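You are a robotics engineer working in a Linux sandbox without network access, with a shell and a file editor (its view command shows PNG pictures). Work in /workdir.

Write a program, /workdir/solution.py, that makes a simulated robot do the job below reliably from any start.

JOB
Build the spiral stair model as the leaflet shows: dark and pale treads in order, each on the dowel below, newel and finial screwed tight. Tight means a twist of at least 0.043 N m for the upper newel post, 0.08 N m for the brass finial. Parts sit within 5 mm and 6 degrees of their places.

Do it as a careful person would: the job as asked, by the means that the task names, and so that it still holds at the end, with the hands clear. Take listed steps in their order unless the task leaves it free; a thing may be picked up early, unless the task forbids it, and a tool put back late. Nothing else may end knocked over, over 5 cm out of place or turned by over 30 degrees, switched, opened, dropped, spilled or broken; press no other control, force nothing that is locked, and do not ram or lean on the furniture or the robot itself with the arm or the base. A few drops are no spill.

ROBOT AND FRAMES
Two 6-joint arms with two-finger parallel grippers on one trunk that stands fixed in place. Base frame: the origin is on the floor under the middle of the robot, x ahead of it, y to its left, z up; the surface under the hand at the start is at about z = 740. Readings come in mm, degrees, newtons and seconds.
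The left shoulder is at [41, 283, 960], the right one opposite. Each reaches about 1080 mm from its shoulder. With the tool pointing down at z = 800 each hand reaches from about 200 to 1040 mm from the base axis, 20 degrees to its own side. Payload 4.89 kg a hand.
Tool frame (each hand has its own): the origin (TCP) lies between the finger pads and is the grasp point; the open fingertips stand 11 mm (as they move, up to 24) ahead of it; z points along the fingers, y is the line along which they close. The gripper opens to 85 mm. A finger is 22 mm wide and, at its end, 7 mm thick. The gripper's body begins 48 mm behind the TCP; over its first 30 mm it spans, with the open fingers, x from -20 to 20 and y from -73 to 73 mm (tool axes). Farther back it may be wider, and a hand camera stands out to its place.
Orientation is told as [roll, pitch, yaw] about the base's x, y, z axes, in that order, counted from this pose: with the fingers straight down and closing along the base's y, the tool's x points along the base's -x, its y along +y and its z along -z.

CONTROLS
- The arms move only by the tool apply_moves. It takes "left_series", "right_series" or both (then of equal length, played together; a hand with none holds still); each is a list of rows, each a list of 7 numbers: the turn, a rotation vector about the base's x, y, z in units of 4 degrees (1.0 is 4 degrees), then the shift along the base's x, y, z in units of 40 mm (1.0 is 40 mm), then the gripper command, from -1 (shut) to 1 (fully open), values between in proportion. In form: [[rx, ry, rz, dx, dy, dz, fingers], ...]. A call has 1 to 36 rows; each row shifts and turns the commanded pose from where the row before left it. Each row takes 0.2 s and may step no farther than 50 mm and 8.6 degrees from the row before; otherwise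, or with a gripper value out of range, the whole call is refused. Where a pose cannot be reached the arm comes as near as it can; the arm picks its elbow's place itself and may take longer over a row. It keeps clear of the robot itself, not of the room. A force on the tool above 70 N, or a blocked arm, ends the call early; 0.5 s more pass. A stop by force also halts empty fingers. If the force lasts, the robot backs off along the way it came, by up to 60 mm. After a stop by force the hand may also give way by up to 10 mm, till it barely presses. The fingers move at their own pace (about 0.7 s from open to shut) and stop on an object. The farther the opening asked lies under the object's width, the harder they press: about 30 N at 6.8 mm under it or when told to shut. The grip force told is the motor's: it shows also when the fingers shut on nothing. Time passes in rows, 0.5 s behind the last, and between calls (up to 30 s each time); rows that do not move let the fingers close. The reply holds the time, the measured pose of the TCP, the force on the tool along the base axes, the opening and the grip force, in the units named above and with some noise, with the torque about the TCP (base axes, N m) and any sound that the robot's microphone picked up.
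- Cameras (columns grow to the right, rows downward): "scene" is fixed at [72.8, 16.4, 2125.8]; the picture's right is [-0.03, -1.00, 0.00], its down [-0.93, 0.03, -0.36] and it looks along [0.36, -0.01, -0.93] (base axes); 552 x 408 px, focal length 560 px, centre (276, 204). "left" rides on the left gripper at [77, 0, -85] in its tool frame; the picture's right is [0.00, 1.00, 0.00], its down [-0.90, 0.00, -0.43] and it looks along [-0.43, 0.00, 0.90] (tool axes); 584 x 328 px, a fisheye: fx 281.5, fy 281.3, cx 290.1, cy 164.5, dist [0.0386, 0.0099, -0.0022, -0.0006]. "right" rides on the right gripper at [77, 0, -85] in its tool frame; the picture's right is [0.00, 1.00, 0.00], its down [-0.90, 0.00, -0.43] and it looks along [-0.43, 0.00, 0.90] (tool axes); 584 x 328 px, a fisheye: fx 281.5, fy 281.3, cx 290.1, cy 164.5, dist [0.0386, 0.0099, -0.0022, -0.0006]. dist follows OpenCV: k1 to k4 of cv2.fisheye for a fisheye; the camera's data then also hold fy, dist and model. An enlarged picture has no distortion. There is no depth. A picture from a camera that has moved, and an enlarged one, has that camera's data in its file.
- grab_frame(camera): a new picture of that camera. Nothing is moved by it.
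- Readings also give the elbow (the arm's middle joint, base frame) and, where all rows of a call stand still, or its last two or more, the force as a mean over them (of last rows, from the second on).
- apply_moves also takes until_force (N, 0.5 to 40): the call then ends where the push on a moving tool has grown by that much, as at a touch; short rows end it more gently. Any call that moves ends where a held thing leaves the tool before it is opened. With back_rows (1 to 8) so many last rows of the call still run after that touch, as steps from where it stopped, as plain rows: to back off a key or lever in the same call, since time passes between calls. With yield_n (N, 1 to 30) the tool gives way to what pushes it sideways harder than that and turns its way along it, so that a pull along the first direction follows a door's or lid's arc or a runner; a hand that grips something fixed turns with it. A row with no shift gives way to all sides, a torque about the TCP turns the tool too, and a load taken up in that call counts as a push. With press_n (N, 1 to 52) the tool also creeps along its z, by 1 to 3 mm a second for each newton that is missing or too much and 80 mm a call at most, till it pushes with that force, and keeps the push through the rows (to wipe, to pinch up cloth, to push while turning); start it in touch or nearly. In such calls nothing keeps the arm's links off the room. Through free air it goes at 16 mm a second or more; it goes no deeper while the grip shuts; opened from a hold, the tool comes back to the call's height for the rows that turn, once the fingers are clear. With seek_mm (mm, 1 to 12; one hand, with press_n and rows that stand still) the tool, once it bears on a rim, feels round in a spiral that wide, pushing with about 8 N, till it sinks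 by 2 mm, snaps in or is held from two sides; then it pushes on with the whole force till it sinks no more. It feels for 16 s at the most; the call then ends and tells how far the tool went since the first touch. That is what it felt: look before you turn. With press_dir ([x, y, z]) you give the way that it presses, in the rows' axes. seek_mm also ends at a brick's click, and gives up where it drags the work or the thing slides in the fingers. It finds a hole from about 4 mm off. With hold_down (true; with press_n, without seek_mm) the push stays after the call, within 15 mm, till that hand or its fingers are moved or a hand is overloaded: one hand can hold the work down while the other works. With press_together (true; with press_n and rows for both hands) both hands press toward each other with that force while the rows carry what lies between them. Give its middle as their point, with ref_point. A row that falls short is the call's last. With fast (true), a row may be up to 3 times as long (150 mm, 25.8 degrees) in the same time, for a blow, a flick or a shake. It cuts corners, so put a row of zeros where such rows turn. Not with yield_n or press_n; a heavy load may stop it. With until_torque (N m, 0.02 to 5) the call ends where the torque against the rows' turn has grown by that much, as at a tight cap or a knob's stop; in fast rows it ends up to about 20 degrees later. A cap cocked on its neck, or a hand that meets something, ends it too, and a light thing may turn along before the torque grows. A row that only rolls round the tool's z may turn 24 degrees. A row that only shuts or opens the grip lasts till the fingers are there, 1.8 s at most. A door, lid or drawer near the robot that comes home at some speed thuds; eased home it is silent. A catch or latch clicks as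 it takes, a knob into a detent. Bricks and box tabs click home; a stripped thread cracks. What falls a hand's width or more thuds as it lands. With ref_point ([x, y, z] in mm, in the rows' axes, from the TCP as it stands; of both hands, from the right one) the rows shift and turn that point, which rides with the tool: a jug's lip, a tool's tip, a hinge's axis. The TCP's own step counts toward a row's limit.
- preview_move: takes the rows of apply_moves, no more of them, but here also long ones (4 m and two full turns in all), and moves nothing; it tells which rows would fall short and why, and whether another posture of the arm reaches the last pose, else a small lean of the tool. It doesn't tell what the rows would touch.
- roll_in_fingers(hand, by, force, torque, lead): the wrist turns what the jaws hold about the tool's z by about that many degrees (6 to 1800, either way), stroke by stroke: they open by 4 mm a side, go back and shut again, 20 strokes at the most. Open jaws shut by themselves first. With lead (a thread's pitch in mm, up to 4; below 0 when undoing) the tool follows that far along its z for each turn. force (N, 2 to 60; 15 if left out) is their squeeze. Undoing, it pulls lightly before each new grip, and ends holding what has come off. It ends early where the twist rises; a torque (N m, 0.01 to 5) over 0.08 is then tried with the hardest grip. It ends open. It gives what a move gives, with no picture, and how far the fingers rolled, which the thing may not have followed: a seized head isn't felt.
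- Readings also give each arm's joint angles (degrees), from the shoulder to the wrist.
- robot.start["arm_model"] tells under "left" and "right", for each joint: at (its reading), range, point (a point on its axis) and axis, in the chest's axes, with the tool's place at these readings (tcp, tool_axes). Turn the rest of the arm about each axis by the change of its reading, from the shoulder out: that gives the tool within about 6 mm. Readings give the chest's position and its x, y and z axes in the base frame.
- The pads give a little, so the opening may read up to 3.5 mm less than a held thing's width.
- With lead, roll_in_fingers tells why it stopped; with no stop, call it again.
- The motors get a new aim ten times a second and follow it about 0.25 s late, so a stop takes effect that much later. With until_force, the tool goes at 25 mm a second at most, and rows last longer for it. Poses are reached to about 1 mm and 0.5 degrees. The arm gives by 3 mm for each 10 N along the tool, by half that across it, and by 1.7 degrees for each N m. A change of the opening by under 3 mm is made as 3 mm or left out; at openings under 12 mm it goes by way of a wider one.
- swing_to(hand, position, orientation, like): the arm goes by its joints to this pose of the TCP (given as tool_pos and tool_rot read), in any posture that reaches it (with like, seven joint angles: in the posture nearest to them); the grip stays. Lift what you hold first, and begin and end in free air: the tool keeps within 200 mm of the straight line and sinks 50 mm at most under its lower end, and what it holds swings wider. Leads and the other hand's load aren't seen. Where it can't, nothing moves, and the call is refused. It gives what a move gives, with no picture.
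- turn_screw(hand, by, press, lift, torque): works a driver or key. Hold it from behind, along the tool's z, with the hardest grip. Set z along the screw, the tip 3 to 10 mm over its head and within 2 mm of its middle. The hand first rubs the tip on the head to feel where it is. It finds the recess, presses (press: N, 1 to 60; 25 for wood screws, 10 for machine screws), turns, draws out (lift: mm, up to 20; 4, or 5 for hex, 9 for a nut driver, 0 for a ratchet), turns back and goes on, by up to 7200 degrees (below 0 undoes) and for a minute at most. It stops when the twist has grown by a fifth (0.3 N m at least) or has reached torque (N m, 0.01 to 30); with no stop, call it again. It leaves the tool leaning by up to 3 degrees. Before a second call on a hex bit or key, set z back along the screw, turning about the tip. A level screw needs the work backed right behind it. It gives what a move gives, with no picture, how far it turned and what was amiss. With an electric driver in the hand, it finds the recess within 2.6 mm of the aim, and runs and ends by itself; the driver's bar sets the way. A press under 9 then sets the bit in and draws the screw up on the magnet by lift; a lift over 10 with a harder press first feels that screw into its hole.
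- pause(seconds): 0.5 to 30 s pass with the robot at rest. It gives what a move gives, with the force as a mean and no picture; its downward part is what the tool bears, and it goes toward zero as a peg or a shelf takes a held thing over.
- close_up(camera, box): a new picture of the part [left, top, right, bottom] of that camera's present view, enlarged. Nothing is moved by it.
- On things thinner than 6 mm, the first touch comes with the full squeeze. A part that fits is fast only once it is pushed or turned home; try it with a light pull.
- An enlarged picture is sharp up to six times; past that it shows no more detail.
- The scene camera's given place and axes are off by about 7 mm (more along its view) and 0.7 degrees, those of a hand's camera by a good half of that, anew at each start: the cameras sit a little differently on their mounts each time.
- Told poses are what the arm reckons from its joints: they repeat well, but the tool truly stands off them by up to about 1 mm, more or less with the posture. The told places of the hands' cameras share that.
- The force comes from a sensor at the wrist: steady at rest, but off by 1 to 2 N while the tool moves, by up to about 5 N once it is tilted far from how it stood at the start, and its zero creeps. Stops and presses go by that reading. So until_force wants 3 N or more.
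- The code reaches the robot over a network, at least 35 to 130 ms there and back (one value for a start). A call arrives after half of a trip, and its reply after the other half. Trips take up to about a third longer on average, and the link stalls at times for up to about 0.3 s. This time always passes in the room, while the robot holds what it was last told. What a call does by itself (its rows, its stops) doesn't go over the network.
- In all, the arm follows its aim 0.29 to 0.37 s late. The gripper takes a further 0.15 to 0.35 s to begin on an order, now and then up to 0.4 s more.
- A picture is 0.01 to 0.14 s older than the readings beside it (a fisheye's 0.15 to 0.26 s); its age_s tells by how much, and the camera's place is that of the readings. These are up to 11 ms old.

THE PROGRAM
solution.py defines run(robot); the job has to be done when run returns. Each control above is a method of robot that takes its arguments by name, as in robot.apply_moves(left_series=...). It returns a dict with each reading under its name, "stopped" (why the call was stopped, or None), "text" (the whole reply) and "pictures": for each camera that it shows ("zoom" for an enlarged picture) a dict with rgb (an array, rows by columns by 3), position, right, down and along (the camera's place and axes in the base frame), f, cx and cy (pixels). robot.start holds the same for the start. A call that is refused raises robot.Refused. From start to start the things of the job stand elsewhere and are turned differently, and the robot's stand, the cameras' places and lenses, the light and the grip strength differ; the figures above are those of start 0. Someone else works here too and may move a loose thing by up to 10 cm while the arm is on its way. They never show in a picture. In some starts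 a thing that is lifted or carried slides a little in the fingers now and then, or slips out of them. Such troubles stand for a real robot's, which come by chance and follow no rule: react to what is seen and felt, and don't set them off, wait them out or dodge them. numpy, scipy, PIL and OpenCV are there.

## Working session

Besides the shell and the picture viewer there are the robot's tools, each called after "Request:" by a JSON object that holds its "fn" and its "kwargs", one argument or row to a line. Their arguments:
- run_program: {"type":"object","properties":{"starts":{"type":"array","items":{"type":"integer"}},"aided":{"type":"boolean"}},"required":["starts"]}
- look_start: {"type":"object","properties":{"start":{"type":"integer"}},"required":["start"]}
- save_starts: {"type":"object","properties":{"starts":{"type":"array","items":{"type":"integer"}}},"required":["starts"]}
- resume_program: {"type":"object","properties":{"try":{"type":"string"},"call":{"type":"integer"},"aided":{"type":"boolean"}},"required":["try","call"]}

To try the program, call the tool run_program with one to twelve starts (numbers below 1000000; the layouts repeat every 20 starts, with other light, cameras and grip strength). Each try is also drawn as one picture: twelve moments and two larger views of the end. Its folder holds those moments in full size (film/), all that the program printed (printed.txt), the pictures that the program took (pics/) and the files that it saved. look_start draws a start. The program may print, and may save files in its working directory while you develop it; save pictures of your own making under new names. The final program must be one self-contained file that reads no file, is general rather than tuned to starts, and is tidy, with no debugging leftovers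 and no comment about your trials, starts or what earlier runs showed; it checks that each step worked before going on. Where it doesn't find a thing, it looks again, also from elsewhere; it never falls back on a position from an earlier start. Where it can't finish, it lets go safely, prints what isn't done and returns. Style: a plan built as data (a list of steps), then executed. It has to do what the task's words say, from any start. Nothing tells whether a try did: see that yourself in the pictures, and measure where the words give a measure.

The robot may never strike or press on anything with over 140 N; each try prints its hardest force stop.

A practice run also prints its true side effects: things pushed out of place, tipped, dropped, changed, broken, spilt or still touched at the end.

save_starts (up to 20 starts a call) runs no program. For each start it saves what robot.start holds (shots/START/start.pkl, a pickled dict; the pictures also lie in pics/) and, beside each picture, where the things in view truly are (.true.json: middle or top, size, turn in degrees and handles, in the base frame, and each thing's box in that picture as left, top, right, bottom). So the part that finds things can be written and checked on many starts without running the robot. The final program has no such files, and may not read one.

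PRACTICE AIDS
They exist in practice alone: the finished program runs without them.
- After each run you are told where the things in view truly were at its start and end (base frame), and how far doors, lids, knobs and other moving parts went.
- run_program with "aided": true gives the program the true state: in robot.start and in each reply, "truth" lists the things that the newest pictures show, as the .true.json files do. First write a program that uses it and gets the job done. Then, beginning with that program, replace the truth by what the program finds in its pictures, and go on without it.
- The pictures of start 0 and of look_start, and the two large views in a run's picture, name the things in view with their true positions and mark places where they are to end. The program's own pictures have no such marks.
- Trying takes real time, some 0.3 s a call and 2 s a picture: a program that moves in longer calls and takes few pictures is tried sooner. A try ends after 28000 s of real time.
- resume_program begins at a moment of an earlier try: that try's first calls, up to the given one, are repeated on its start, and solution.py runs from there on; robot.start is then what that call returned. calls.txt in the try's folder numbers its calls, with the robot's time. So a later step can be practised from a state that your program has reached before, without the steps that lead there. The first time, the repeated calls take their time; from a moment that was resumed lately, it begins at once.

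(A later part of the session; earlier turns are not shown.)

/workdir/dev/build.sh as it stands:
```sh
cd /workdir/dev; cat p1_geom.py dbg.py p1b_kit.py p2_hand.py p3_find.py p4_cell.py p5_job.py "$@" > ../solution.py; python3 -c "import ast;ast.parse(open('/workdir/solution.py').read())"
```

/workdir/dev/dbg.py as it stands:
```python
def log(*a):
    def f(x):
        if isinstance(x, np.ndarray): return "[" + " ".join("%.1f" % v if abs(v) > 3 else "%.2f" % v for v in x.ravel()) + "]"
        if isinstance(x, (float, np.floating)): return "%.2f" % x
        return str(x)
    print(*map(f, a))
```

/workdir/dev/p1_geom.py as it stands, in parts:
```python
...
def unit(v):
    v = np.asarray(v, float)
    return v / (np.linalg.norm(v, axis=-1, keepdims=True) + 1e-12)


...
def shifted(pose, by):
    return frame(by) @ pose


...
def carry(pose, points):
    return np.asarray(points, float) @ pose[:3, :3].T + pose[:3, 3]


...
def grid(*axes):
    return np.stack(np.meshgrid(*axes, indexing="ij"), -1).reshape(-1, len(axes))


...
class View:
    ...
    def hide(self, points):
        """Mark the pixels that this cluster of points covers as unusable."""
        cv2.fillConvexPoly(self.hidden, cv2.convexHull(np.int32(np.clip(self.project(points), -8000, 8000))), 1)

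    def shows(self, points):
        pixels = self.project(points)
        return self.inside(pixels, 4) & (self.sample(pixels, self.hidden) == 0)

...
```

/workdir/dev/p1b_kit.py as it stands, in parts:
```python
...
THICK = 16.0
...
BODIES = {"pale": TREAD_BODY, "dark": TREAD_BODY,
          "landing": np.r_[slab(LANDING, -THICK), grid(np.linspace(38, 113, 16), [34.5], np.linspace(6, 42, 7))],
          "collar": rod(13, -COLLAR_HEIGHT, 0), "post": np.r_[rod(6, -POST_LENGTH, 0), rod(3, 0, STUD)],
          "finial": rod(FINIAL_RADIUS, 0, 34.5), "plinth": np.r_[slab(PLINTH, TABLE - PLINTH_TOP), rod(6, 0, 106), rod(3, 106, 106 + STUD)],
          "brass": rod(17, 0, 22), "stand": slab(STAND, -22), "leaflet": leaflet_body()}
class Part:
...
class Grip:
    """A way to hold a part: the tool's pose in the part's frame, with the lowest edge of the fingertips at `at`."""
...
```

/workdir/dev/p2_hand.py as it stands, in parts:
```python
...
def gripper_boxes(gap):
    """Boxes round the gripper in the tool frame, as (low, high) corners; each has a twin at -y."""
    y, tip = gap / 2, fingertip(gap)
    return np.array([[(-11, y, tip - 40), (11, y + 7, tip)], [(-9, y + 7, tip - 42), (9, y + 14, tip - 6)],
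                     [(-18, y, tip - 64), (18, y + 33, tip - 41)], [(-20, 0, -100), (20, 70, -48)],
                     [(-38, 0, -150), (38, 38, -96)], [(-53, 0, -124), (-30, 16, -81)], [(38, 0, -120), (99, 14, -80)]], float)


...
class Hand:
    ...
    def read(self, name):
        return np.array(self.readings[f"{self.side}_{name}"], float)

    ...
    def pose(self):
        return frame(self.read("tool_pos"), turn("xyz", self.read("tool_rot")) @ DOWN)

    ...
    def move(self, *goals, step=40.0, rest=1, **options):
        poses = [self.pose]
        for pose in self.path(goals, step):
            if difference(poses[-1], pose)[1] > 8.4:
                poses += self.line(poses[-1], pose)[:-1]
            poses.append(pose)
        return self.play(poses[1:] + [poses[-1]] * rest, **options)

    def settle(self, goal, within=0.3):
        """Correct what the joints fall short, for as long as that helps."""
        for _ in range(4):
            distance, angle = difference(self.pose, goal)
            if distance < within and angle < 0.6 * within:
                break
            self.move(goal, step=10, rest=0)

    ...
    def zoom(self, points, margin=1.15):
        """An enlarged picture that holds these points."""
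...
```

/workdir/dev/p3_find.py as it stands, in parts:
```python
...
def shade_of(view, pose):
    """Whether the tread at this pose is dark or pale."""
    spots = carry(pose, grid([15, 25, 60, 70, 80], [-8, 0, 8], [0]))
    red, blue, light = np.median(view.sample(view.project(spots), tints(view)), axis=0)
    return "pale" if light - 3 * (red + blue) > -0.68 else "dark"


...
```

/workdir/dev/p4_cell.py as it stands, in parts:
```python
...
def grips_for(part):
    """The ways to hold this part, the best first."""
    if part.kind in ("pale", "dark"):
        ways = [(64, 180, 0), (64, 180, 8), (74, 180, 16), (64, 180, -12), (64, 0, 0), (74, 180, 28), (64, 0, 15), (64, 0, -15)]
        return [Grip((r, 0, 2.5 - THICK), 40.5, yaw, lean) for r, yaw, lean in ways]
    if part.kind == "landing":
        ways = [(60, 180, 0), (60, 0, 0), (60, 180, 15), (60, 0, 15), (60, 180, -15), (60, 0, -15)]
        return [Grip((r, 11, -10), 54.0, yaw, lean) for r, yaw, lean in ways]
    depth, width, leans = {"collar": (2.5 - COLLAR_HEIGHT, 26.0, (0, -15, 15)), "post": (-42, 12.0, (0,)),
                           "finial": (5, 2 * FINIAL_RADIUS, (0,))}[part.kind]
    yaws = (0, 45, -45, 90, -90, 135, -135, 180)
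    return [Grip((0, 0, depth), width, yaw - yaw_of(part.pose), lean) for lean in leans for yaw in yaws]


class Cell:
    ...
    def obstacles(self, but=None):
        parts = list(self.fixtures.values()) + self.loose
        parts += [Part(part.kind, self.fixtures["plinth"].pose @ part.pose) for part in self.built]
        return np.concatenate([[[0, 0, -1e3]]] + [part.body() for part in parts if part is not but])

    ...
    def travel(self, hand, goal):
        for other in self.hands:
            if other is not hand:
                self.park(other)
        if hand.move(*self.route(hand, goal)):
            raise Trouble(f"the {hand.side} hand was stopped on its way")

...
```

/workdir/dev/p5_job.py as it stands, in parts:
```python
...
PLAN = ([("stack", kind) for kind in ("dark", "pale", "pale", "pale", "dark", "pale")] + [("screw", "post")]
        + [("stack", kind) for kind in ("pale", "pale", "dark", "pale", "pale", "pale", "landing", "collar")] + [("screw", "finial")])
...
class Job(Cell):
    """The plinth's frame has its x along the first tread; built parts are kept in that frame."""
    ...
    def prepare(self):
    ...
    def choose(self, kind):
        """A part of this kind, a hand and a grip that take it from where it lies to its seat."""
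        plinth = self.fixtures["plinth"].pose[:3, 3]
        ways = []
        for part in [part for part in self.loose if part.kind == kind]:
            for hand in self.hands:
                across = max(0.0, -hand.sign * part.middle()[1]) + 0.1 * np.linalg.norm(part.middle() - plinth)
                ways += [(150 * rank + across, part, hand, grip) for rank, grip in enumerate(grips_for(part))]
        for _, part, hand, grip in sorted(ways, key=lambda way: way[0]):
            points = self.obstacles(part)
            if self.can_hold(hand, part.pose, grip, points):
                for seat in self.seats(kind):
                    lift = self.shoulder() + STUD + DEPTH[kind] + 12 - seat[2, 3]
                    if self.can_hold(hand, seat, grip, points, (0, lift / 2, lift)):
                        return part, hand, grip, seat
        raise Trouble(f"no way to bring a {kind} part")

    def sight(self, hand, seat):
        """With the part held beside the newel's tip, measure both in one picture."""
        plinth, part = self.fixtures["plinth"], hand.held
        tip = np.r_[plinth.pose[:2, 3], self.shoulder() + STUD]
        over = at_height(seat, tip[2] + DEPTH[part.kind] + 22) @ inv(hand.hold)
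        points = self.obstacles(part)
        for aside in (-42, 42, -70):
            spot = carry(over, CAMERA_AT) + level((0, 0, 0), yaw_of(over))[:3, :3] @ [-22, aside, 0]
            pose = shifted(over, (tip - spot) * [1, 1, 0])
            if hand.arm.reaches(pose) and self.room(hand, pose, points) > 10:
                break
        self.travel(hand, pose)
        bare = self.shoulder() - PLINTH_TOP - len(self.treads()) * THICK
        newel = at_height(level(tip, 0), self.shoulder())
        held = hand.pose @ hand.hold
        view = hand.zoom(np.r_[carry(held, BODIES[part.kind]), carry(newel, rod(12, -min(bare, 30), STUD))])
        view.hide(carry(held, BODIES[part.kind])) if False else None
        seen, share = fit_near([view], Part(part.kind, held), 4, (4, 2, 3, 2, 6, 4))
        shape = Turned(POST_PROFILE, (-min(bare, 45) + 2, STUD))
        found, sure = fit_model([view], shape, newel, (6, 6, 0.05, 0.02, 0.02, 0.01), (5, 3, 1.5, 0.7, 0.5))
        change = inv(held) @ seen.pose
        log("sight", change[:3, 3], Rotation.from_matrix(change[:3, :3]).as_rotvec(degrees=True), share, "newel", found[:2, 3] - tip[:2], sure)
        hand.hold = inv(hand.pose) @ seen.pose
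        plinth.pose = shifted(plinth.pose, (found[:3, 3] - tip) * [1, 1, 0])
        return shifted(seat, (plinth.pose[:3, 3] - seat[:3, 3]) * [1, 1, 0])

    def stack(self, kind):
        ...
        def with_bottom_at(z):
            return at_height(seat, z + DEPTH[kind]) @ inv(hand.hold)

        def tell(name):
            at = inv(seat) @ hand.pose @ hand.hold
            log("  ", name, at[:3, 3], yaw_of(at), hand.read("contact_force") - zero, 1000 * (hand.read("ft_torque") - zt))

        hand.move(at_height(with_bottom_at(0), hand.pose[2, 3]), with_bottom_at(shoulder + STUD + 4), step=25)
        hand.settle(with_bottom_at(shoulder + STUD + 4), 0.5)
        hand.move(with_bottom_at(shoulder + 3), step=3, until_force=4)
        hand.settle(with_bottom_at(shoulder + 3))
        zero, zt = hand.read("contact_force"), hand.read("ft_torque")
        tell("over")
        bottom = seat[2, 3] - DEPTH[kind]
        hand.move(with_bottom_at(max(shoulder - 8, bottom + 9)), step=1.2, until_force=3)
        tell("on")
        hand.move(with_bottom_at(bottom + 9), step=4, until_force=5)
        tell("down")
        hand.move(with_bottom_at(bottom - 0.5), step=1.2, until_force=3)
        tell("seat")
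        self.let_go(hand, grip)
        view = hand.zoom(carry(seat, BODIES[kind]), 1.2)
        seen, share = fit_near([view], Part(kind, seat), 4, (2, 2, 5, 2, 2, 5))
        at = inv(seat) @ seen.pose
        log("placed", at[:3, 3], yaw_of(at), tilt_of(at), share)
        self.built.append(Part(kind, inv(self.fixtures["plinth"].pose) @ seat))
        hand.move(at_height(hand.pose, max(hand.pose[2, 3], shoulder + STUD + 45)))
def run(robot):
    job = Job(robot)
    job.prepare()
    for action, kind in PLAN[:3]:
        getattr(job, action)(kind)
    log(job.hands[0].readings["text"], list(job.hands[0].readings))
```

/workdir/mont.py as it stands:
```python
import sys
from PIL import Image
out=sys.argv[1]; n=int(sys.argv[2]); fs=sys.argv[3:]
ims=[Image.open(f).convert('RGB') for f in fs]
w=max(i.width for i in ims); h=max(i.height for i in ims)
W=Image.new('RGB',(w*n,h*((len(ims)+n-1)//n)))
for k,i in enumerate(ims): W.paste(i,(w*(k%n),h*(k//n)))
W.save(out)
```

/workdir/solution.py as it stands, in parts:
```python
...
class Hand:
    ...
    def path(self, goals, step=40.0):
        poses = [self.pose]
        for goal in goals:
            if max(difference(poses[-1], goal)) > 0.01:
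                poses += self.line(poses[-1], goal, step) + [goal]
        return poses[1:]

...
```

Request:
{"fn": "run_program", "kwargs": {
  "starts": [0]
}}

```text
start 0: the program ran to its end; ended at 271 s after 145 calls; force stops 0; side effects: none; picture: runs/009_start0/film.png
truly, at the start (base frame, mm): stair model plinth middle [652.0, 4.0, 810.0], turned -88.0 degrees; dark stair tread middle [584.0, 314.0, 751.0], turned 118.0 degrees; pale stair tread middle [476.0, -60.0, 751.0], turned 68.0 degrees; pale stair tread middle [702.0, -232.0, 751.0], turned 172.0 degrees; pale stair tread middle [427.0, 89.0, 751.0], turned 103.0 degrees; dark stair tread middle [607.0, -360.0, 751.0], turned -90.0 degrees; pale stair tread middle [699.0, 358.0, 751.0], turned 130.0 degrees; pale stair tread middle [726.0, -328.0, 751.0], turned 38.0 degrees; pale stair tread middle [918.0, -62.0, 751.0], turned -115.0 degrees; dark stair tread middle [597.0, -227.0, 751.0], turned -101.0 degrees; pale stair tread middle [880.0, -247.0, 751.0], turned 132.0 degrees; pale stair tread middle [558.0, 168.0, 751.0], turned 21.0 degrees; pale stair tread middle [426.0, -213.0, 751.0], turned -42.0 degrees; stair landing middle [815.0, 114.0, 769.0], turned -91.0 degrees; brass collar middle [710.0, -143.0, 746.0], turned -166.0 degrees; upper newel post middle [820.0, -150.0, 807.0], turned -90.0 degrees
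truly, at the end (base frame, mm): stair model plinth middle [652.0, 4.0, 810.0], turned -88.0 degrees; dark stair tread middle [584.0, 314.0, 751.0], turned 118.0 degrees; pale stair tread middle [617.0, -13.0, 869.0], turned -155.0 degrees; pale stair tread middle [702.0, -232.0, 751.0], turned 172.0 degrees; pale stair tread middle [427.0, 89.0, 751.0], turned 103.0 degrees; dark stair tread middle [607.0, -360.0, 751.0], turned -90.0 degrees; pale stair tread middle [699.0, 358.0, 751.0], turned 130.0 degrees; pale stair tread middle [726.0, -328.0, 751.0], turned 38.0 degrees; pale stair tread middle [918.0, -62.0, 751.0], turned -115.0 degrees; dark stair tread middle [614.0, 3.0, 775.0], turned -179.0 degrees; pale stair tread middle [880.0, -247.0, 751.0], turned 132.0 degrees; pale stair tread middle [624.0, -26.0, 885.0], turned -130.0 degrees; pale stair tread middle [426.0, -213.0, 751.0], turned -42.0 degrees; stair landing middle [815.0, 114.0, 769.0], turned -91.0 degrees; brass collar middle [710.0, -143.0, 746.0], turned -166.0 degrees; upper newel post middle [820.0, -150.0, 807.0], turned -90.0 degrees
stopped left stopped in row 5 (left hand): the force on the tool changed by as much as was asked; the c [609.7 -45.8 902.6] [0.10 -0.10 0.00]
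   over [-0.03 0.09 76.7] -0.05 [0.00 0.00 0.00] [0.00 0.00 0.00]
stopped left stopped in row 4 (left hand): the force on the tool changed by as much as was asked; the c [609.6 -45.2 894.8] [-0.40 1.10 0.90]
   on [-0.26 -0.11 75.5] -0.05 [0.00 0.30 1.00] [-20.0 10.0 -10.0]
stopped left stopped in row 4 (left hand): the force on the tool changed by as much as was asked; the c [609.4 -45.6 891.4] [-0.40 1.00 1.00]
   down [0.18 0.00 72.1] -0.05 [0.00 0.20 1.10] [-20.0 50.0 -10.0]
stopped left stopped in row 2 (left hand): the force on the tool changed by as much as was asked; the c [609.3 -45.5 891.1] [-1.00 0.20 0.60]
   seat [0.17 -0.14 71.8] -0.05 [-0.60 -0.60 0.70] [50.0 10.0 -10.0]
placed [-3.4 -5.6 5.5] 0.36 0.91 0.05
time: 271.0
left_tool_pos: [609.7, -44.9, 936.5]
left_tool_rot: [0.8, -0.3, 49.0]
left_contact_force: [0.6, 0.7, 0.9]
left_mean force: [0.38, 0.67, 0.9]
left_ft_torque: [-0.08, 0.07, -0.01]
left_finger_gap: 51.1
left_finger_force: 0.1
left_joint angles: [29.7, 34.6, 0.0, 74.9, 108.7, 90.5, 78.6]
left_elbow: [266.2, 295.0, 1310.1]
right_tool_pos: [360.5, -540.0, 1110.1]
right_tool_rot: [-0.1, 0.2, 0.4]
right_contact_force: [-0.4, 0.2, -0.5]
right_mean force: [-0.24, 0.19, -0.73]
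right_ft_torque: [-0.03, -0.04, 0.0]
right_finger_gap: 51.4
right_finger_force: 0.0
right_joint angles: [-46.0, -27.5, 0.0, 115.3, 87.7, 90.3, -46.5]
right_elbow: [-70.9, -274.0, 1337.0]
left joints allow a turn about the tool's z of: [250.0, -90.0]
chest position: [-0.1, 0.0, 960.1]
chest axes: [[1.0, 0.0, 0.0], [0.0, 1.0, 0.0], [0.0, 0.0, 1.0]] ['stopped', 'text', 'time', 'left_tool_pos', 'left_tool_rot', 'left_contact_force', 'left_ft_torque', 'left_finger_gap', 'left_finger_force', 'left_joint angles', 'left_elbow', 'right_tool_pos', 'right_tool_rot', 'right_contact_force', 'right_ft_torque', 'right_finger_gap', 'right_finger_force', 'right_joint angles', 'right_elbow', 'chest position', 'chest axes', 'pictures', 'arm_model', 'left_mean force', 'right_mean force', "left joints allow a turn about the tool's z of", "right joints allow a turn about the tool's z of", 'stopped in row 10 (right hand)', 'stopped in row 6 (right hand)', 'stopped in row 3 (right hand)', 'stopped in row 9 (right hand)', 'stopped in row 4 (right hand)', 'stopped in row 5 (left hand)', 'stopped in row 4 (left hand)', 'stopped in row 2 (left hand)']
```

```bash
cd /workdir; cut -c1-220 runs/009_start0/printed.txt | head -60; ls runs/009_start0/pics/*.png | wc -l; python3 mont.py pics/b.png 4 $(ls runs/009_start0/pics/*zoom.png | tail -10)
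```

```text
flat pale [645.4 -698.5] 0.15
flat pale [936.3 53.9] 0.23
flat pale [195.8 680.7] 0.37
flat pale [599.5 -211.9] 0.30
stock pa pa pa pa pa pa pa pa da da pa da la br br po
mount left [2.20 -0.74 2.39 -0.02 -0.15 0.05 1.04 -1.00 -0.34 -0.07 -0.00 -0.09] 6 0.11
mount right [4.1 -1.24 -2.12 -0.23 -0.47 0.09 -0.98 -1.47 0.54 -0.03 0.01 -0.29] 6 0.14
flat pale [646.8 -691.7] 0.18
flat pale [197.5 680.2] 0.35
flat pale [934.9 54.5] 0.24
flat pale [598.9 -211.4] 0.31
stock pa pa pa pa pa pa da pa pa da pa da la br br po
plinth [651.1 3.4 762.2] -178.31 0.74 [0.27 0.25 0.45 0.28]
inspect dark [-1.01 0.90 0.88] 0.10 0.96
grip right (64, 180, 0) 40.00 [0.10 0.20 0.40]
sight [0.35 0.15 0.07] [0.23 0.41 -0.91] 0.94 newel [-0.21 -0.12] 0.78
   over [-0.44 0.36 107.9] -0.34 [0.00 0.00 0.00] [0.00 0.00 0.00]
stopped right stopped in row 10 (right hand): the force on the tool changed by as much as was asked; the [587.4 1.00 886.5] [0.10 0.60 -0.70]
   on [-0.13 -0.29 98.9] -0.05 [0.30 0.30 0.20] [30.0 10.0 40.0]
stopped right stopped in row 6 (right hand): the force on the tool changed by as much as was asked; the  [588.0 1.00 873.8] [0.10 0.70 -0.10]
   down [-0.71 -0.24 86.1] -0.05 [0.30 0.40 0.80] [-40.0 20.0 0.00]
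stopped right stopped in row 3 (right hand): the force on the tool changed by as much as was asked; the  [588.0 1.10 873.8] [-0.20 0.60 0.50]
   seat [-0.72 -0.34 86.1] -0.05 [0.00 0.30 1.40] [-60.0 0.00 -10.0]
placed [6.5 1.16 1.36] -0.80 0.58 0.15
inspect pale [0.48 -0.64 -0.36] -0.04 1.00
grip right (64, 180, 0) 40.00 [-0.20 0.40 -0.30]
sight [-0.04 -1.78 -0.47] [0.55 -0.22 0.83] 0.98 newel [-0.61 0.02] 0.25
   over [0.26 -0.07 92.0] -0.14 [0.00 0.00 0.00] [0.00 0.00 0.00]
stopped right stopped in row 9 (right hand): the force on the tool changed by as much as was asked; the  [592.6 -25.4 890.0] [0.50 0.50 1.00]
   on [-0.07 -0.56 85.8] -0.04 [-2.00 -0.10 -0.70] [-140.0 180.0 20.0]
stopped right stopped in row 3 (right hand): the force on the tool changed by as much as was asked; the  [592.2 -25.5 889.5] [-0.50 0.10 2.00]
   down [0.34 -0.64 85.3] -0.04 [-3.00 -0.50 0.30] [-60.0 170.0 20.0]
stopped right stopped in row 4 (right hand): the force on the tool changed by as much as was asked; the  [592.1 -25.5 889.2] [-0.10 0.40 2.00]
   seat [0.45 -0.70 84.8] -0.04 [-2.60 -0.20 0.30] [-140.0 240.0 40.0]
placed [-0.15 -7.4 -0.91] -1.49 2.11 0.19
inspect pale [-0.43 0.23 -0.43] 0.00 1.00
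grip left (64, 180, 0) 39.60 [0.30 0.30 1.10]
sight [-0.71 -2.35 -0.40] [0.82 -0.22 0.83] 0.88 newel [-0.20 1.50] 0.28
stopped left stopped in row 5 (left hand): the force on the tool changed by as much as was asked; the c [609.7 -45.8 902.6] [0.10 -0.10 0.00]
   over [-0.03 0.09 76.7] -0.05 [0.00 0.00 0.00] [0.00 0.00 0.00]
stopped left stopped in row 4 (left hand): the force on the tool changed by as much as was asked; the c [609.6 -45.2 894.8] [-0.40 1.10 0.90]
   on [-0.26 -0.11 75.5] -0.05 [0.00 0.30 1.00] [-20.0 10.0 -10.0]
stopped left stopped in row 4 (left hand): the force on the tool changed by as much as was asked; the c [609.4 -45.6 891.4] [-0.40 1.00 1.00]
   down [0.18 0.00 72.1] -0.05 [0.00 0.20 1.10] [-20.0 50.0 -10.0]
stopped left stopped in row 2 (left hand): the force on the tool changed by as much as was asked; the c [609.3 -45.5 891.1] [-1.00 0.20 0.60]
   seat [0.17 -0.14 71.8] -0.05 [-0.60 -0.60 0.70] [50.0 10.0 -10.0]
placed [-3.4 -5.6 5.5] 0.36 0.91 0.05
time: 271.0
left_tool_pos: [609.7, -44.9, 936.5]
left_tool_rot: [0.8, -0.3, 49.0]
left_contact_force: [0.6, 0.7, 0.9]
left_mean force: [0.38, 0.67, 0.9]
left_ft_torque: [-0.08, 0.07, -0.01]
left_finger_gap: 51.1
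left_finger_force: 0.1
left_joint angles: [29.7, 34.6, 0.0, 74.9, 108.7, 90.5, 78.6]
left_elbow: [266.2, 295.0, 1310.1]
right_tool_pos: [360.5, -540.0, 1110.1]
right_tool_rot: [-0.1, 0.2, 0.4]
right_contact_force: [-0.4, 0.2, -0.5]
33
```

View /workdir/pics/b.png

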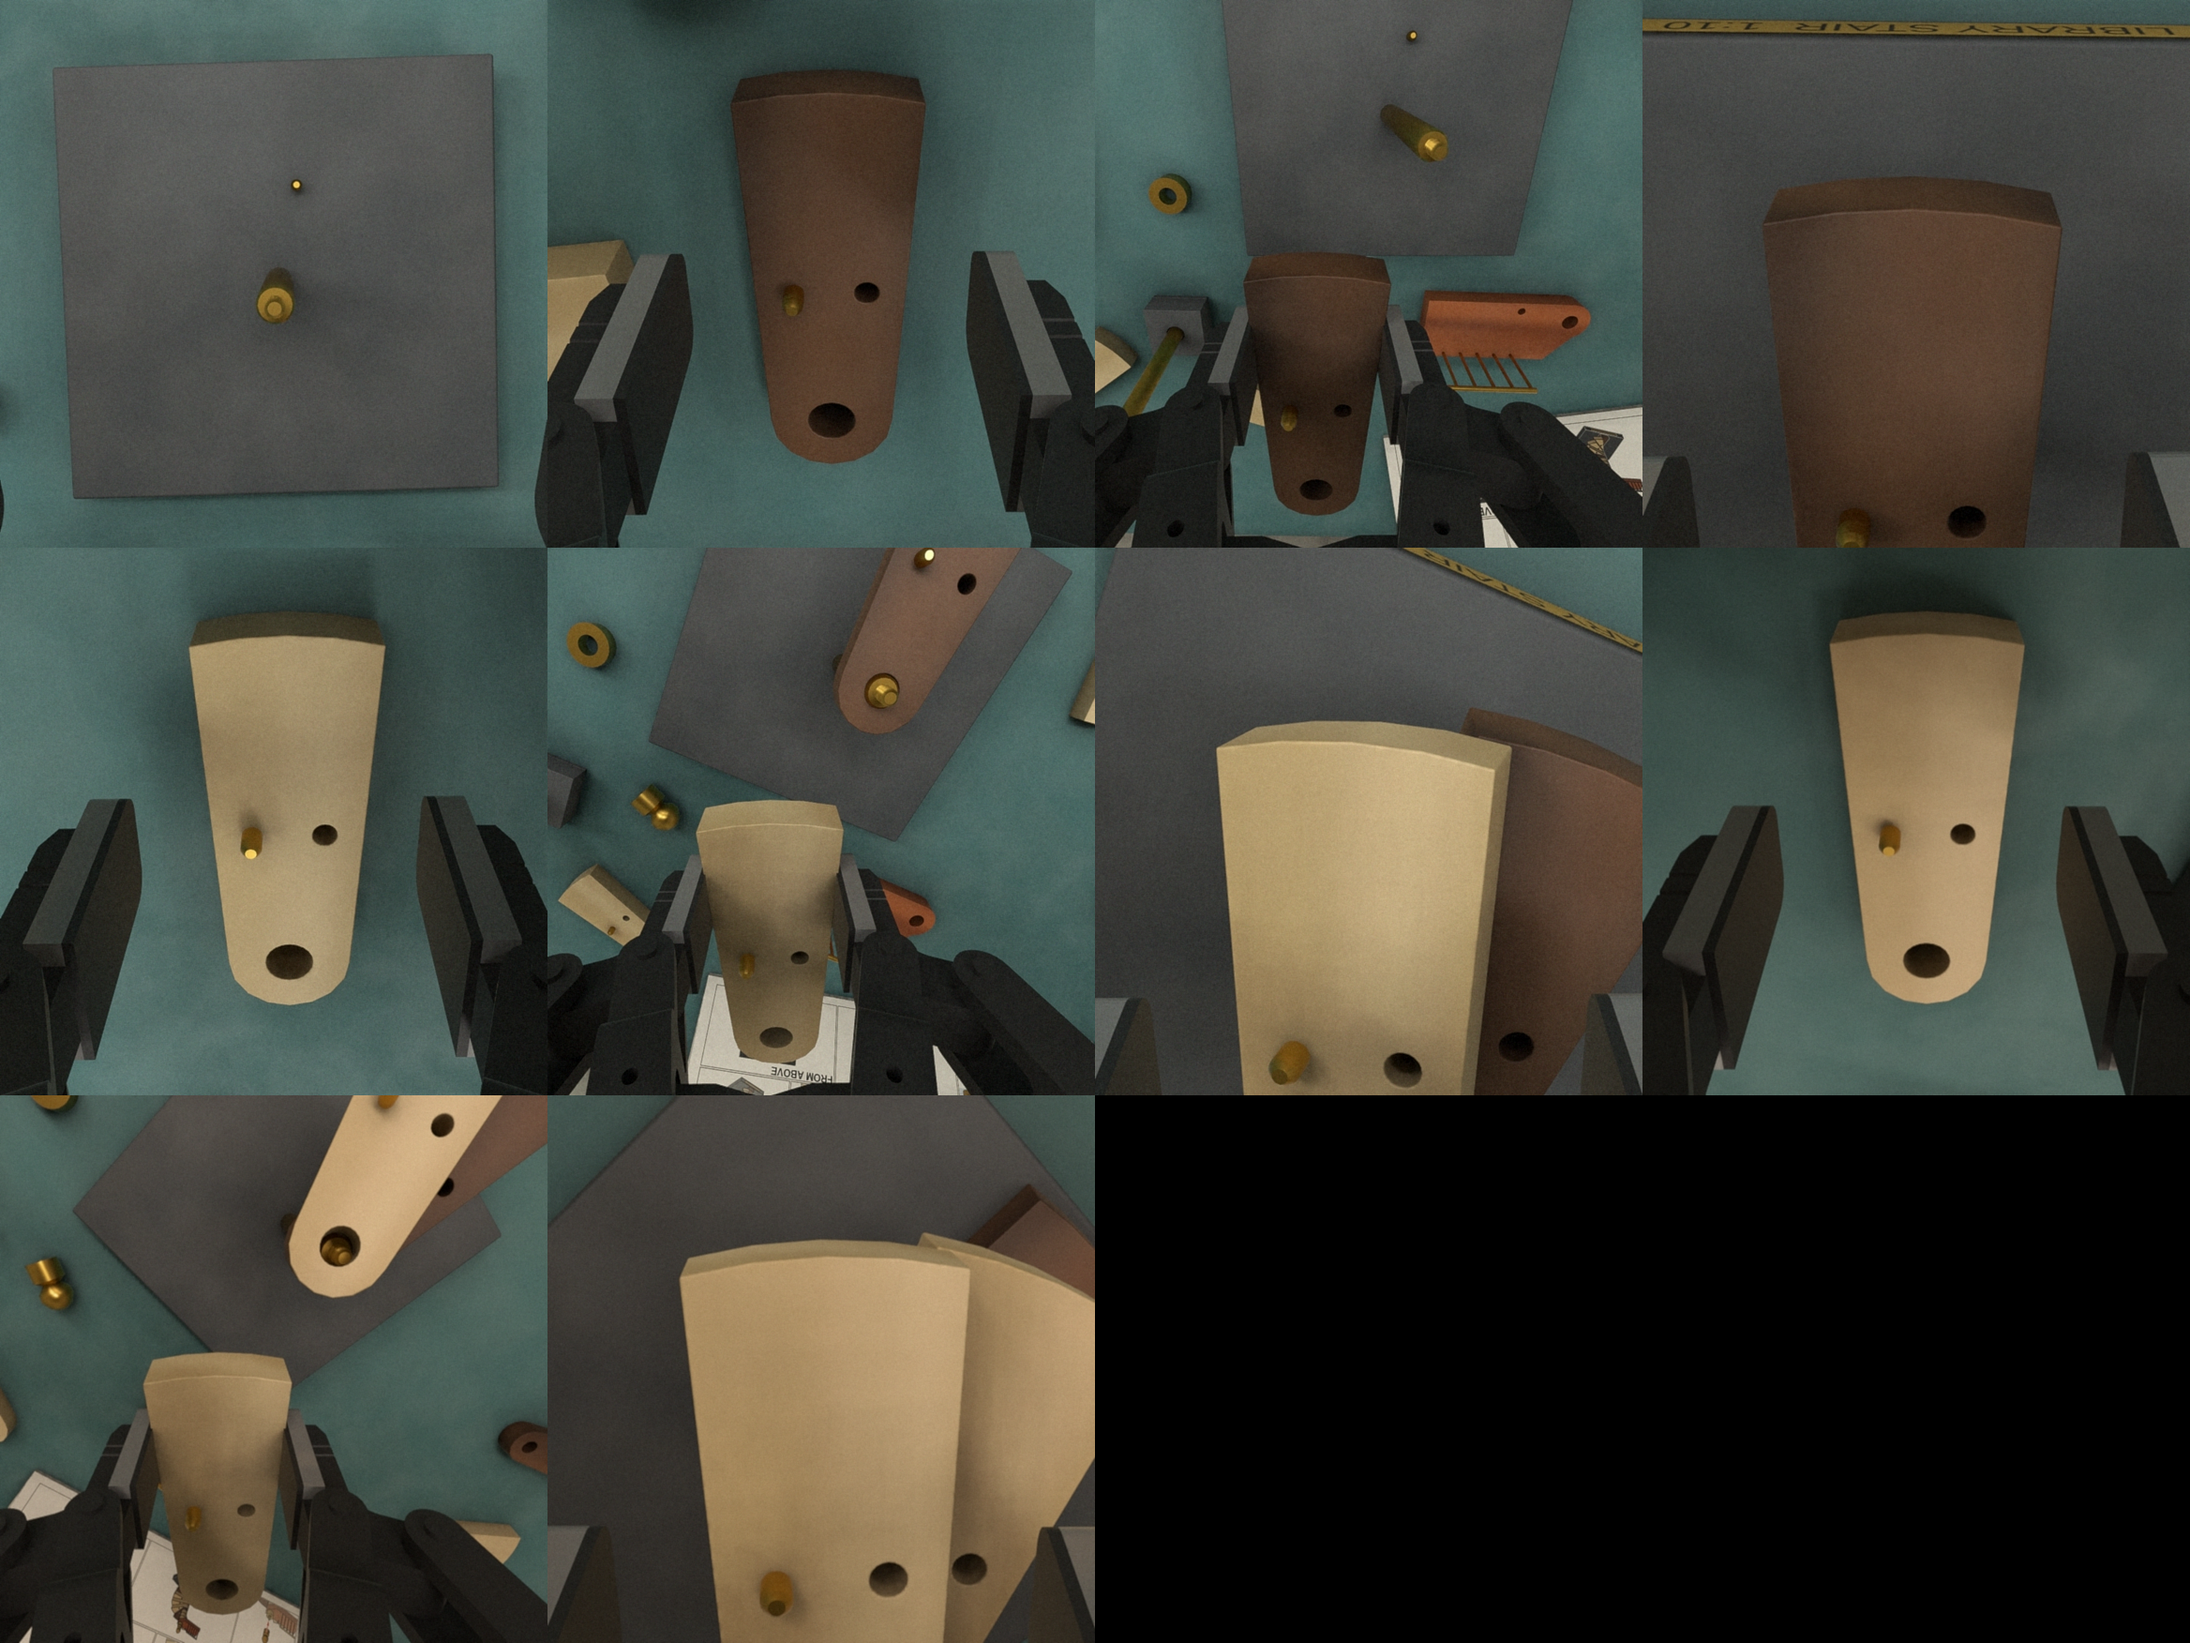

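```bash
cd /workdir; grep -n "" runs/009_start0/calls.txt | sed -n 68,100p | cut -d: -f2 | tr '\n' ';'
```

```text
68 144.7 s apply_moves;69 145.8 s apply_moves;70 147.8 s apply_moves;71 148.9 s apply_moves;72 150.0 s apply_moves;73 151.1 s apply_moves;74 152.1 s apply_moves;75 154.7 s apply_moves;76 156.6 s apply_moves;77 157.8 s apply_moves;78 159.4 s apply_moves;79 161.1 s apply_moves;80 161.2 s close_up;81 162.9 s apply_moves;82 164.2 s apply_moves;83 169.5 s apply_moves;84 169.6 s close_up;85 171.1 s apply_moves;86 174.2 s apply_moves;87 175.2 s apply_moves;88 176.5 s apply_moves;89 178.2 s apply_moves;90 180.2 s apply_moves;91 186.2 s apply_moves;92 186.3 s close_up;93 189.0 s apply_moves;94 190.1 s apply_moves;95 191.1 s apply_moves;96 192.2 s apply_moves;97 193.3 s apply_moves;98 195.3 s apply_moves;99 196.4 s apply_moves;100 197.5 s apply_moves;
```

```bash
cd /workdir; sed -n 48,68p runs/009_start0/calls.txt | tr '\n' ';'
cat > dev/raw.py <<'E'
import numpy as np, os
def run(robot):
    print(list(robot.start)[-8:], os.getcwd(), os.path.exists('/workdir/dev/raw.py'))
    def go(rows,**k):
        r=robot.apply_moves(right_series=[[0,0,0,x/40,y/40,z/40,-1] for x,y,z in rows],**k)
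        print(r['right_tool_pos'],r['right_tool_rot'],r.get('right_mean force'),r['right_ft_torque'],r['stopped'])
    go([(0,0,0)]*3)
    for i in range(8): go([(0,0,-1)]*2+[(0,0,0)]*3)
    robot.close_up(camera='right',box=[126,0,454,328])
    for i in range(9): go([(0,0,-3)]*3+[(0,0,0)]*3)
    robot.close_up(camera='right',box=[126,0,454,328])
    for i in range(8): go([(0,0,-1)]*2+[(0,0,0)]*3)
    robot.close_up(camera='right',box=[126,0,454,328])
E
cp dev/raw.py solution.py
```

```text
48 103.7 s close_up;49 113.1 s apply_moves;50 113.2 s close_up;51 115.5 s apply_moves;52 120.4 s apply_moves;53 120.5 s close_up;54 122.0 s apply_moves;55 123.1 s apply_moves;56 124.2 s apply_moves;57 125.2 s apply_moves;58 126.3 s apply_moves;59 129.2 s apply_moves;60 130.3 s apply_moves;61 132.1 s apply_moves;62 134.2 s apply_moves;63 138.6 s apply_moves;64 138.8 s close_up;65 141.5 s apply_moves;66 142.6 s apply_moves;67 143.7 s apply_moves;68 144.7 s apply_moves;
```

Request:
{"fn": "resume_program", "kwargs": {
  "try": "009_start0",
  "call": 74
}}

```text
start 0: the program ran to its end; ended at 197 s after 29 calls; force stops 0; side effects: stair tread is still touched; picture: runs/010_start0/film.png
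truly, at the start (base frame, mm): stair model plinth middle [652.0, 4.0, 810.0], turned -88.0 degrees; dark stair tread middle [584.0, 314.0, 751.0], turned 118.0 degrees; pale stair tread middle [476.0, -60.0, 751.0], turned 68.0 degrees; pale stair tread middle [702.0, -232.0, 751.0], turned 172.0 degrees; pale stair tread middle [427.0, 89.0, 751.0], turned 103.0 degrees; dark stair tread middle [607.0, -360.0, 751.0], turned -90.0 degrees; pale stair tread middle [699.0, 358.0, 751.0], turned 130.0 degrees; pale stair tread middle [726.0, -328.0, 751.0], turned 38.0 degrees; pale stair tread middle [918.0, -62.0, 751.0], turned -115.0 degrees; dark stair tread middle [597.0, -227.0, 751.0], turned -101.0 degrees; pale stair tread middle [880.0, -247.0, 751.0], turned 132.0 degrees; pale stair tread middle [558.0, 168.0, 751.0], turned 21.0 degrees; pale stair tread middle [426.0, -213.0, 751.0], turned -42.0 degrees; stair landing middle [815.0, 114.0, 769.0], turned -91.0 degrees; brass collar middle [710.0, -143.0, 746.0], turned -166.0 degrees; upper newel post middle [820.0, -150.0, 807.0], turned -90.0 degrees
truly, at the end (base frame, mm): stair model plinth middle [652.0, 4.0, 810.0], turned -88.0 degrees; dark stair tread middle [584.0, 314.0, 751.0], turned 118.0 degrees; pale stair tread middle [476.0, -60.0, 751.0], turned 68.0 degrees; pale stair tread middle [702.0, -232.0, 751.0], turned 172.0 degrees; pale stair tread middle [427.0, 89.0, 751.0], turned 103.0 degrees; dark stair tread middle [607.0, -360.0, 751.0], turned -90.0 degrees; pale stair tread middle [699.0, 358.0, 751.0], turned 130.0 degrees; pale stair tread middle [726.0, -328.0, 751.0], turned 38.0 degrees; pale stair tread middle [918.0, -62.0, 751.0], turned -115.0 degrees; dark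 stair tread middle [613.0, 3.0, 860.0], turned -180.0 degrees; pale stair tread middle [880.0, -247.0, 751.0], turned 132.0 degrees; pale stair tread middle [558.0, 168.0, 751.0], turned 21.0 degrees; pale stair tread middle [426.0, -213.0, 751.0], turned -42.0 degrees; stair landing middle [815.0, 114.0, 769.0], turned -91.0 degrees; brass collar middle [710.0, -143.0, 746.0], turned -166.0 degrees; upper newel post middle [820.0, -150.0, 807.0], turned -90.0 degrees
['right_finger_force', 'right_joint angles', 'right_elbow', "right joints allow a turn about the tool's z of", 'chest position', 'chest axes', 'pictures', 'arm_model'] /workdir/runs/010_start0 True
[588.0, 0.7, 896.1] [-0.2, 0.7, 2.3] [-0.26, -0.02, -0.73] [-0.04, -0.04, 0.02] None
[587.9, 1.1, 894.4] [-0.2, 0.6, 2.4] [-0.03, 0.72, 0.23] [0.0, -0.09, 0.07] None
[587.9, 1.1, 892.7] [-0.2, 0.6, 2.3] [-0.43, 0.99, 0.45] [-0.01, -0.02, 0.06] None
[587.7, 1.0, 890.1] [-0.2, 0.6, 2.4] [-0.57, 1.82, 0.55] [-0.07, -0.05, 0.07] None
[587.7, 0.9, 888.0] [-0.2, 0.7, 2.3] [0.21, 1.04, -0.46] [-0.04, 0.02, 0.06] None
[587.7, 1.0, 886.9] [-0.2, 0.7, 2.3] [0.34, 0.56, -0.3] [0.0, 0.01, 0.04] None
[587.7, 1.2, 884.5] [-0.2, 0.7, 2.3] [0.16, 0.53, -0.38] [-0.04, 0.0, 0.04] None
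[587.8, 1.1, 882.1] [-0.2, 0.7, 2.3] [0.24, 0.87, -0.4] [-0.06, -0.02, 0.05] None
[588.1, 1.1, 880.4] [-0.2, 0.7, 2.4] [-0.12, 1.33, -0.23] [0.0, -0.07, 0.08] None
[588.3, 0.9, 873.6] [-0.2, 0.5, 2.3] [1.81, 0.87, 4.89] [-0.1, -0.05, 0.04] None
[589.2, 0.8, 869.2] [-0.1, 0.5, 2.3] [0.73, 0.59, 14.13] [-0.03, 0.12, 0.04] None
[589.7, 1.0, 864.5] [0.0, 0.4, 2.2] [1.58, -0.47, 21.04] [-0.03, 0.14, 0.0] None
[590.1, 1.7, 854.2] [0.0, 0.5, 2.2] [2.25, -0.25, 20.63] [-0.01, 0.14, -0.03] None
[590.4, 1.5, 845.5] [0.0, 0.5, 2.2] [1.9, 0.41, 20.17] [-0.02, 0.14, 0.01] None
[590.1, 1.1, 836.3] [0.0, 0.5, 2.2] [3.75, 0.16, 19.58] [0.01, 0.24, 0.01] None
[590.2, 0.4, 824.8] [0.0, -0.2, 2.2] [3.97, -1.0, 15.61] [0.02, -0.14, -0.04] None
[590.7, 1.1, 821.5] [0.1, -0.9, 2.1] [0.22, -2.55, 26.11] [0.01, -0.46, -0.14] None
[590.8, 1.7, 816.2] [0.2, -1.0, 2.3] [-0.41, -1.79, 33.81] [0.05, -0.45, -0.09] None
[591.1, 2.1, 815.2] [0.0, -1.3, 2.2] [-0.57, -0.81, 36.78] [-0.05, -0.5, -0.05] None
[591.2, 2.6, 814.8] [0.2, -1.5, 1.9] [-1.13, -2.25, 39.18] [0.01, -0.6, -0.15] None
[591.4, 2.2, 814.3] [0.2, -1.7, 2.0] [-2.44, -1.38, 41.57] [-0.03, -0.66, -0.12] None
[591.7, 2.5, 813.7] [0.2, -1.9, 2.0] [-3.06, -1.63, 45.15] [-0.01, -0.72, -0.11] None
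[591.9, 2.6, 813.4] [0.3, -2.0, 1.9] [-3.84, -1.93, 47.51] [-0.02, -0.83, -0.16] None
[591.8, 2.9, 813.1] [0.3, -2.1, 1.8] [-2.31, -2.52, 51.49] [0.04, -0.81, -0.21] None
[591.9, 3.0, 812.8] [0.3, -2.2, 1.8] [-3.05, -2.25, 53.99] [0.01, -0.82, -0.2] None
[592.2, 2.7, 812.1] [0.3, -2.4, 1.9] [-3.79, -1.61, 57.78] [-0.04, -0.89, -0.14] None
```

```bash
cd /workdir; python3 mont.py pics/b.png 3 $(ls runs/010_start0/pics/*zoom.png | tail -3)
```

```text
(no output)
```

View /workdir/pics/b.png

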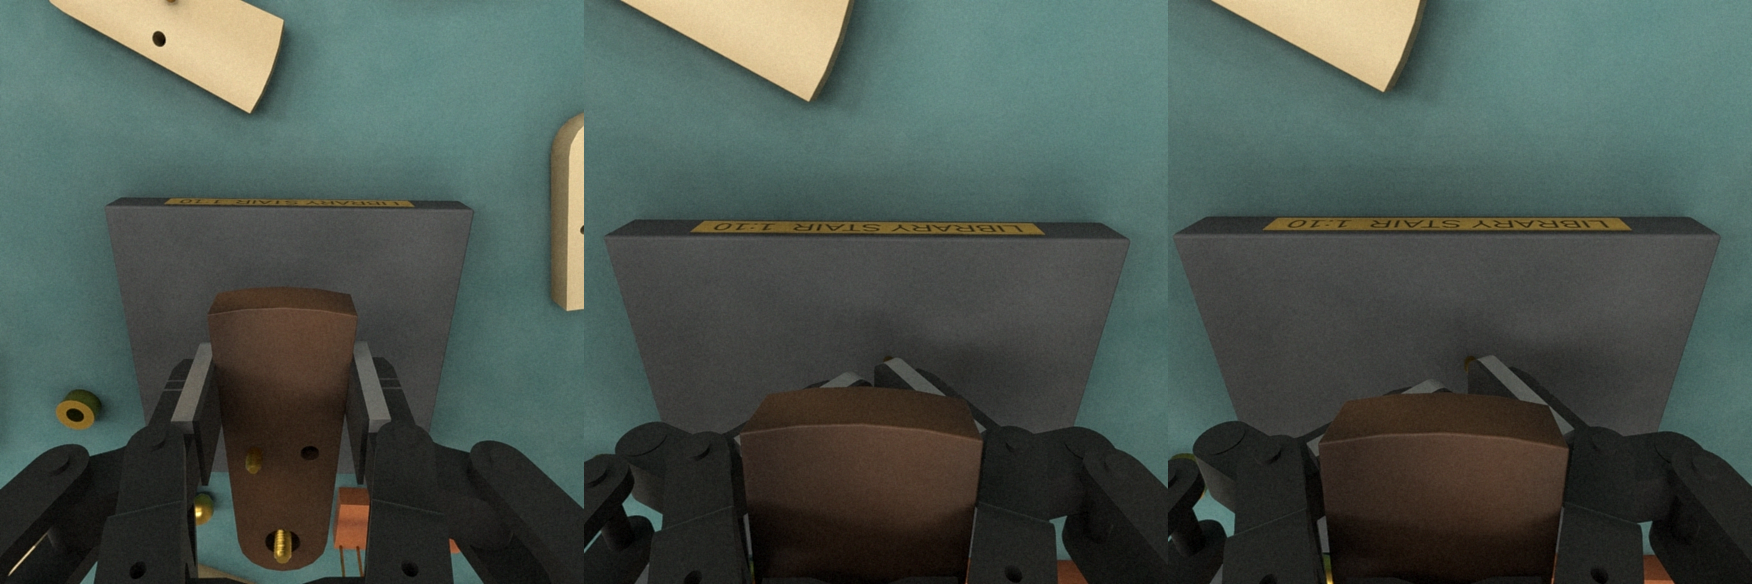

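```bash
cd /workdir/dev
python3 - <<'E'
s=open('p4_cell.py').read()
s=s.replace('''        ways = [(64, 180, 0), (64, 180, 8), (74, 180, 16), (64, 180, -12), (64, 0, 0), (74, 180, 28), (64, 0, 15), (64, 0, -15)]
        return [Grip((r, 0, 2.5 - THICK), 40.5, yaw, lean) for r, yaw, lean in ways]''','''        return [Grip((-4, 0, 2.5 - THICK), 33.0, 0, lean) for lean in (30, 15, 40, 0)]''')
s=s.replace("ways = [(60, 180, 0), (60, 0, 0), (60, 180, 15), (60, 0, 15), (60, 180, -15), (60, 0, -15)]","ways = [(23, 0, 0), (23, 0, -12), (23, 0, 12)]")
open('p4_cell.py','w').write(s)
s=open('p2_hand.py').read()
s=s.replace("[(38, 0, -120), (99, 14, -80)]]","[(38, 0, -120), (62, 8, -96)],\n                     [(61, 0, -120), (99, 14, -80)]]")
s=s.replace('''            if distance < within and angle < 0.6 * within:''','''            log("   settle", self.pose[:3, 3] - goal[:3, 3], angle) if within < 0.4 else None
            if distance < within and angle < within:''')
open('p2_hand.py','w').write(s)
s=open('p3_find.py').read()
s=s.replace("grid([15, 25, 60, 70, 80], [-8, 0, 8], [0]))\n","grid([12, 20, 28, 60, 70, 80], [-8, 0, 8], [0]))\n    spots = spots[view.shows(spots) | (np.arange(len(spots)) < 3)]\n")
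open('p3_find.py','w').write(s)
s=open('p5_job.py').read()
a=s.index("        points = self.obstacles(part)\n        for aside");b=s.index("        bare =")
s=s[:a]+"        self.travel(hand, shifted(over, -36 * unit(over[:3, 0] * [1, 1, 0])))\n"+s[b:]
s=s.replace('''        view.hide(carry(held, BODIES[part.kind])) if False else None\n''','')
s=s.replace('''view = hand.zoom(np.r_[carry(held, BODIES[part.kind]), ''','''view = hand.zoom(np.r_[carry(held, BODIES[part.kind][BODIES[part.kind][:, 0] < 60]), ''')
s=s.replace('''hand.read("contact_force") - zero, 1000 * (hand.read("ft_torque") - zt))''','''hand.read("mean force") - zero)''').replace('''zero, zt = hand.read("contact_force"), hand.read("ft_torque")''','''hand.move(hand.pose, rest=3)\n        zero = hand.read("mean force")''')
s=s.replace('''step=1.2, until_force=3)
        tell("on")
        hand.move(with_bottom_at(bottom + 9), step=4, until_force=5)
        tell("down")
        hand.move(with_bottom_at(bottom - 0.5), step=1.2, until_force=3)''','''step=1.2, until_force=6, rest=2)
        tell("on")
        for z in np.linspace(max(shoulder - 8, bottom + 9), bottom + 9, 5)[1:]:
            hand.move(with_bottom_at(z), step=4, until_force=10, rest=2)
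            tell("down")
        hand.move(with_bottom_at(bottom - 0.5), step=1.2, until_force=8, rest=2)''')
s=s.replace('''    log(job.hands[0].readings["text"], list(job.hands[0].readings))\n''','')
s=s.replace('''def run(robot):
    job = Job(robot)
    job.prepare()
    for action, kind in PLAN[:3]:
        getattr(job, action)(kind)
''','')
open('p5_job.py','w').write(s)
E
cat > x_run.py <<'E'
import pickle
RESUME, UPTO = None, 3
def save(job, n):
    t = job.hands[0].readings["time"]
    pickle.dump(dict(fixtures={k: p.pose for k, p in job.fixtures.items()}, loose=[(p.kind, p.pose) for p in job.loose],
                     built=[(p.kind, p.pose) for p in job.built], mounts=[h.mount for h in job.hands],
                     openings=[h.opening for h in job.hands]), open(f"state{n}.pkl", "wb"))
    log("== state", n, "t", t)
def load(job, f):
    d = pickle.load(open(f, "rb"))
    job.fixtures = {k: Part(k, p) for k, p in d["fixtures"].items()}
    job.loose, job.built = [Part(*p) for p in d["loose"]], [Part(*p) for p in d["built"]]
    for h, m, o in zip(job.hands, d["mounts"], d["openings"]): h.mount, h.opening = m, o
def run(robot):
    job = Job(robot)
    if RESUME: load(job, "/workdir/runs/" + RESUME)
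    else: job.prepare(); save(job, 0)
    for action, kind in PLAN[len(job.built):UPTO]:
        getattr(job, action)(kind); save(job, len(job.built))
E
sh build.sh x_run.py
```

```text
(no output)
```

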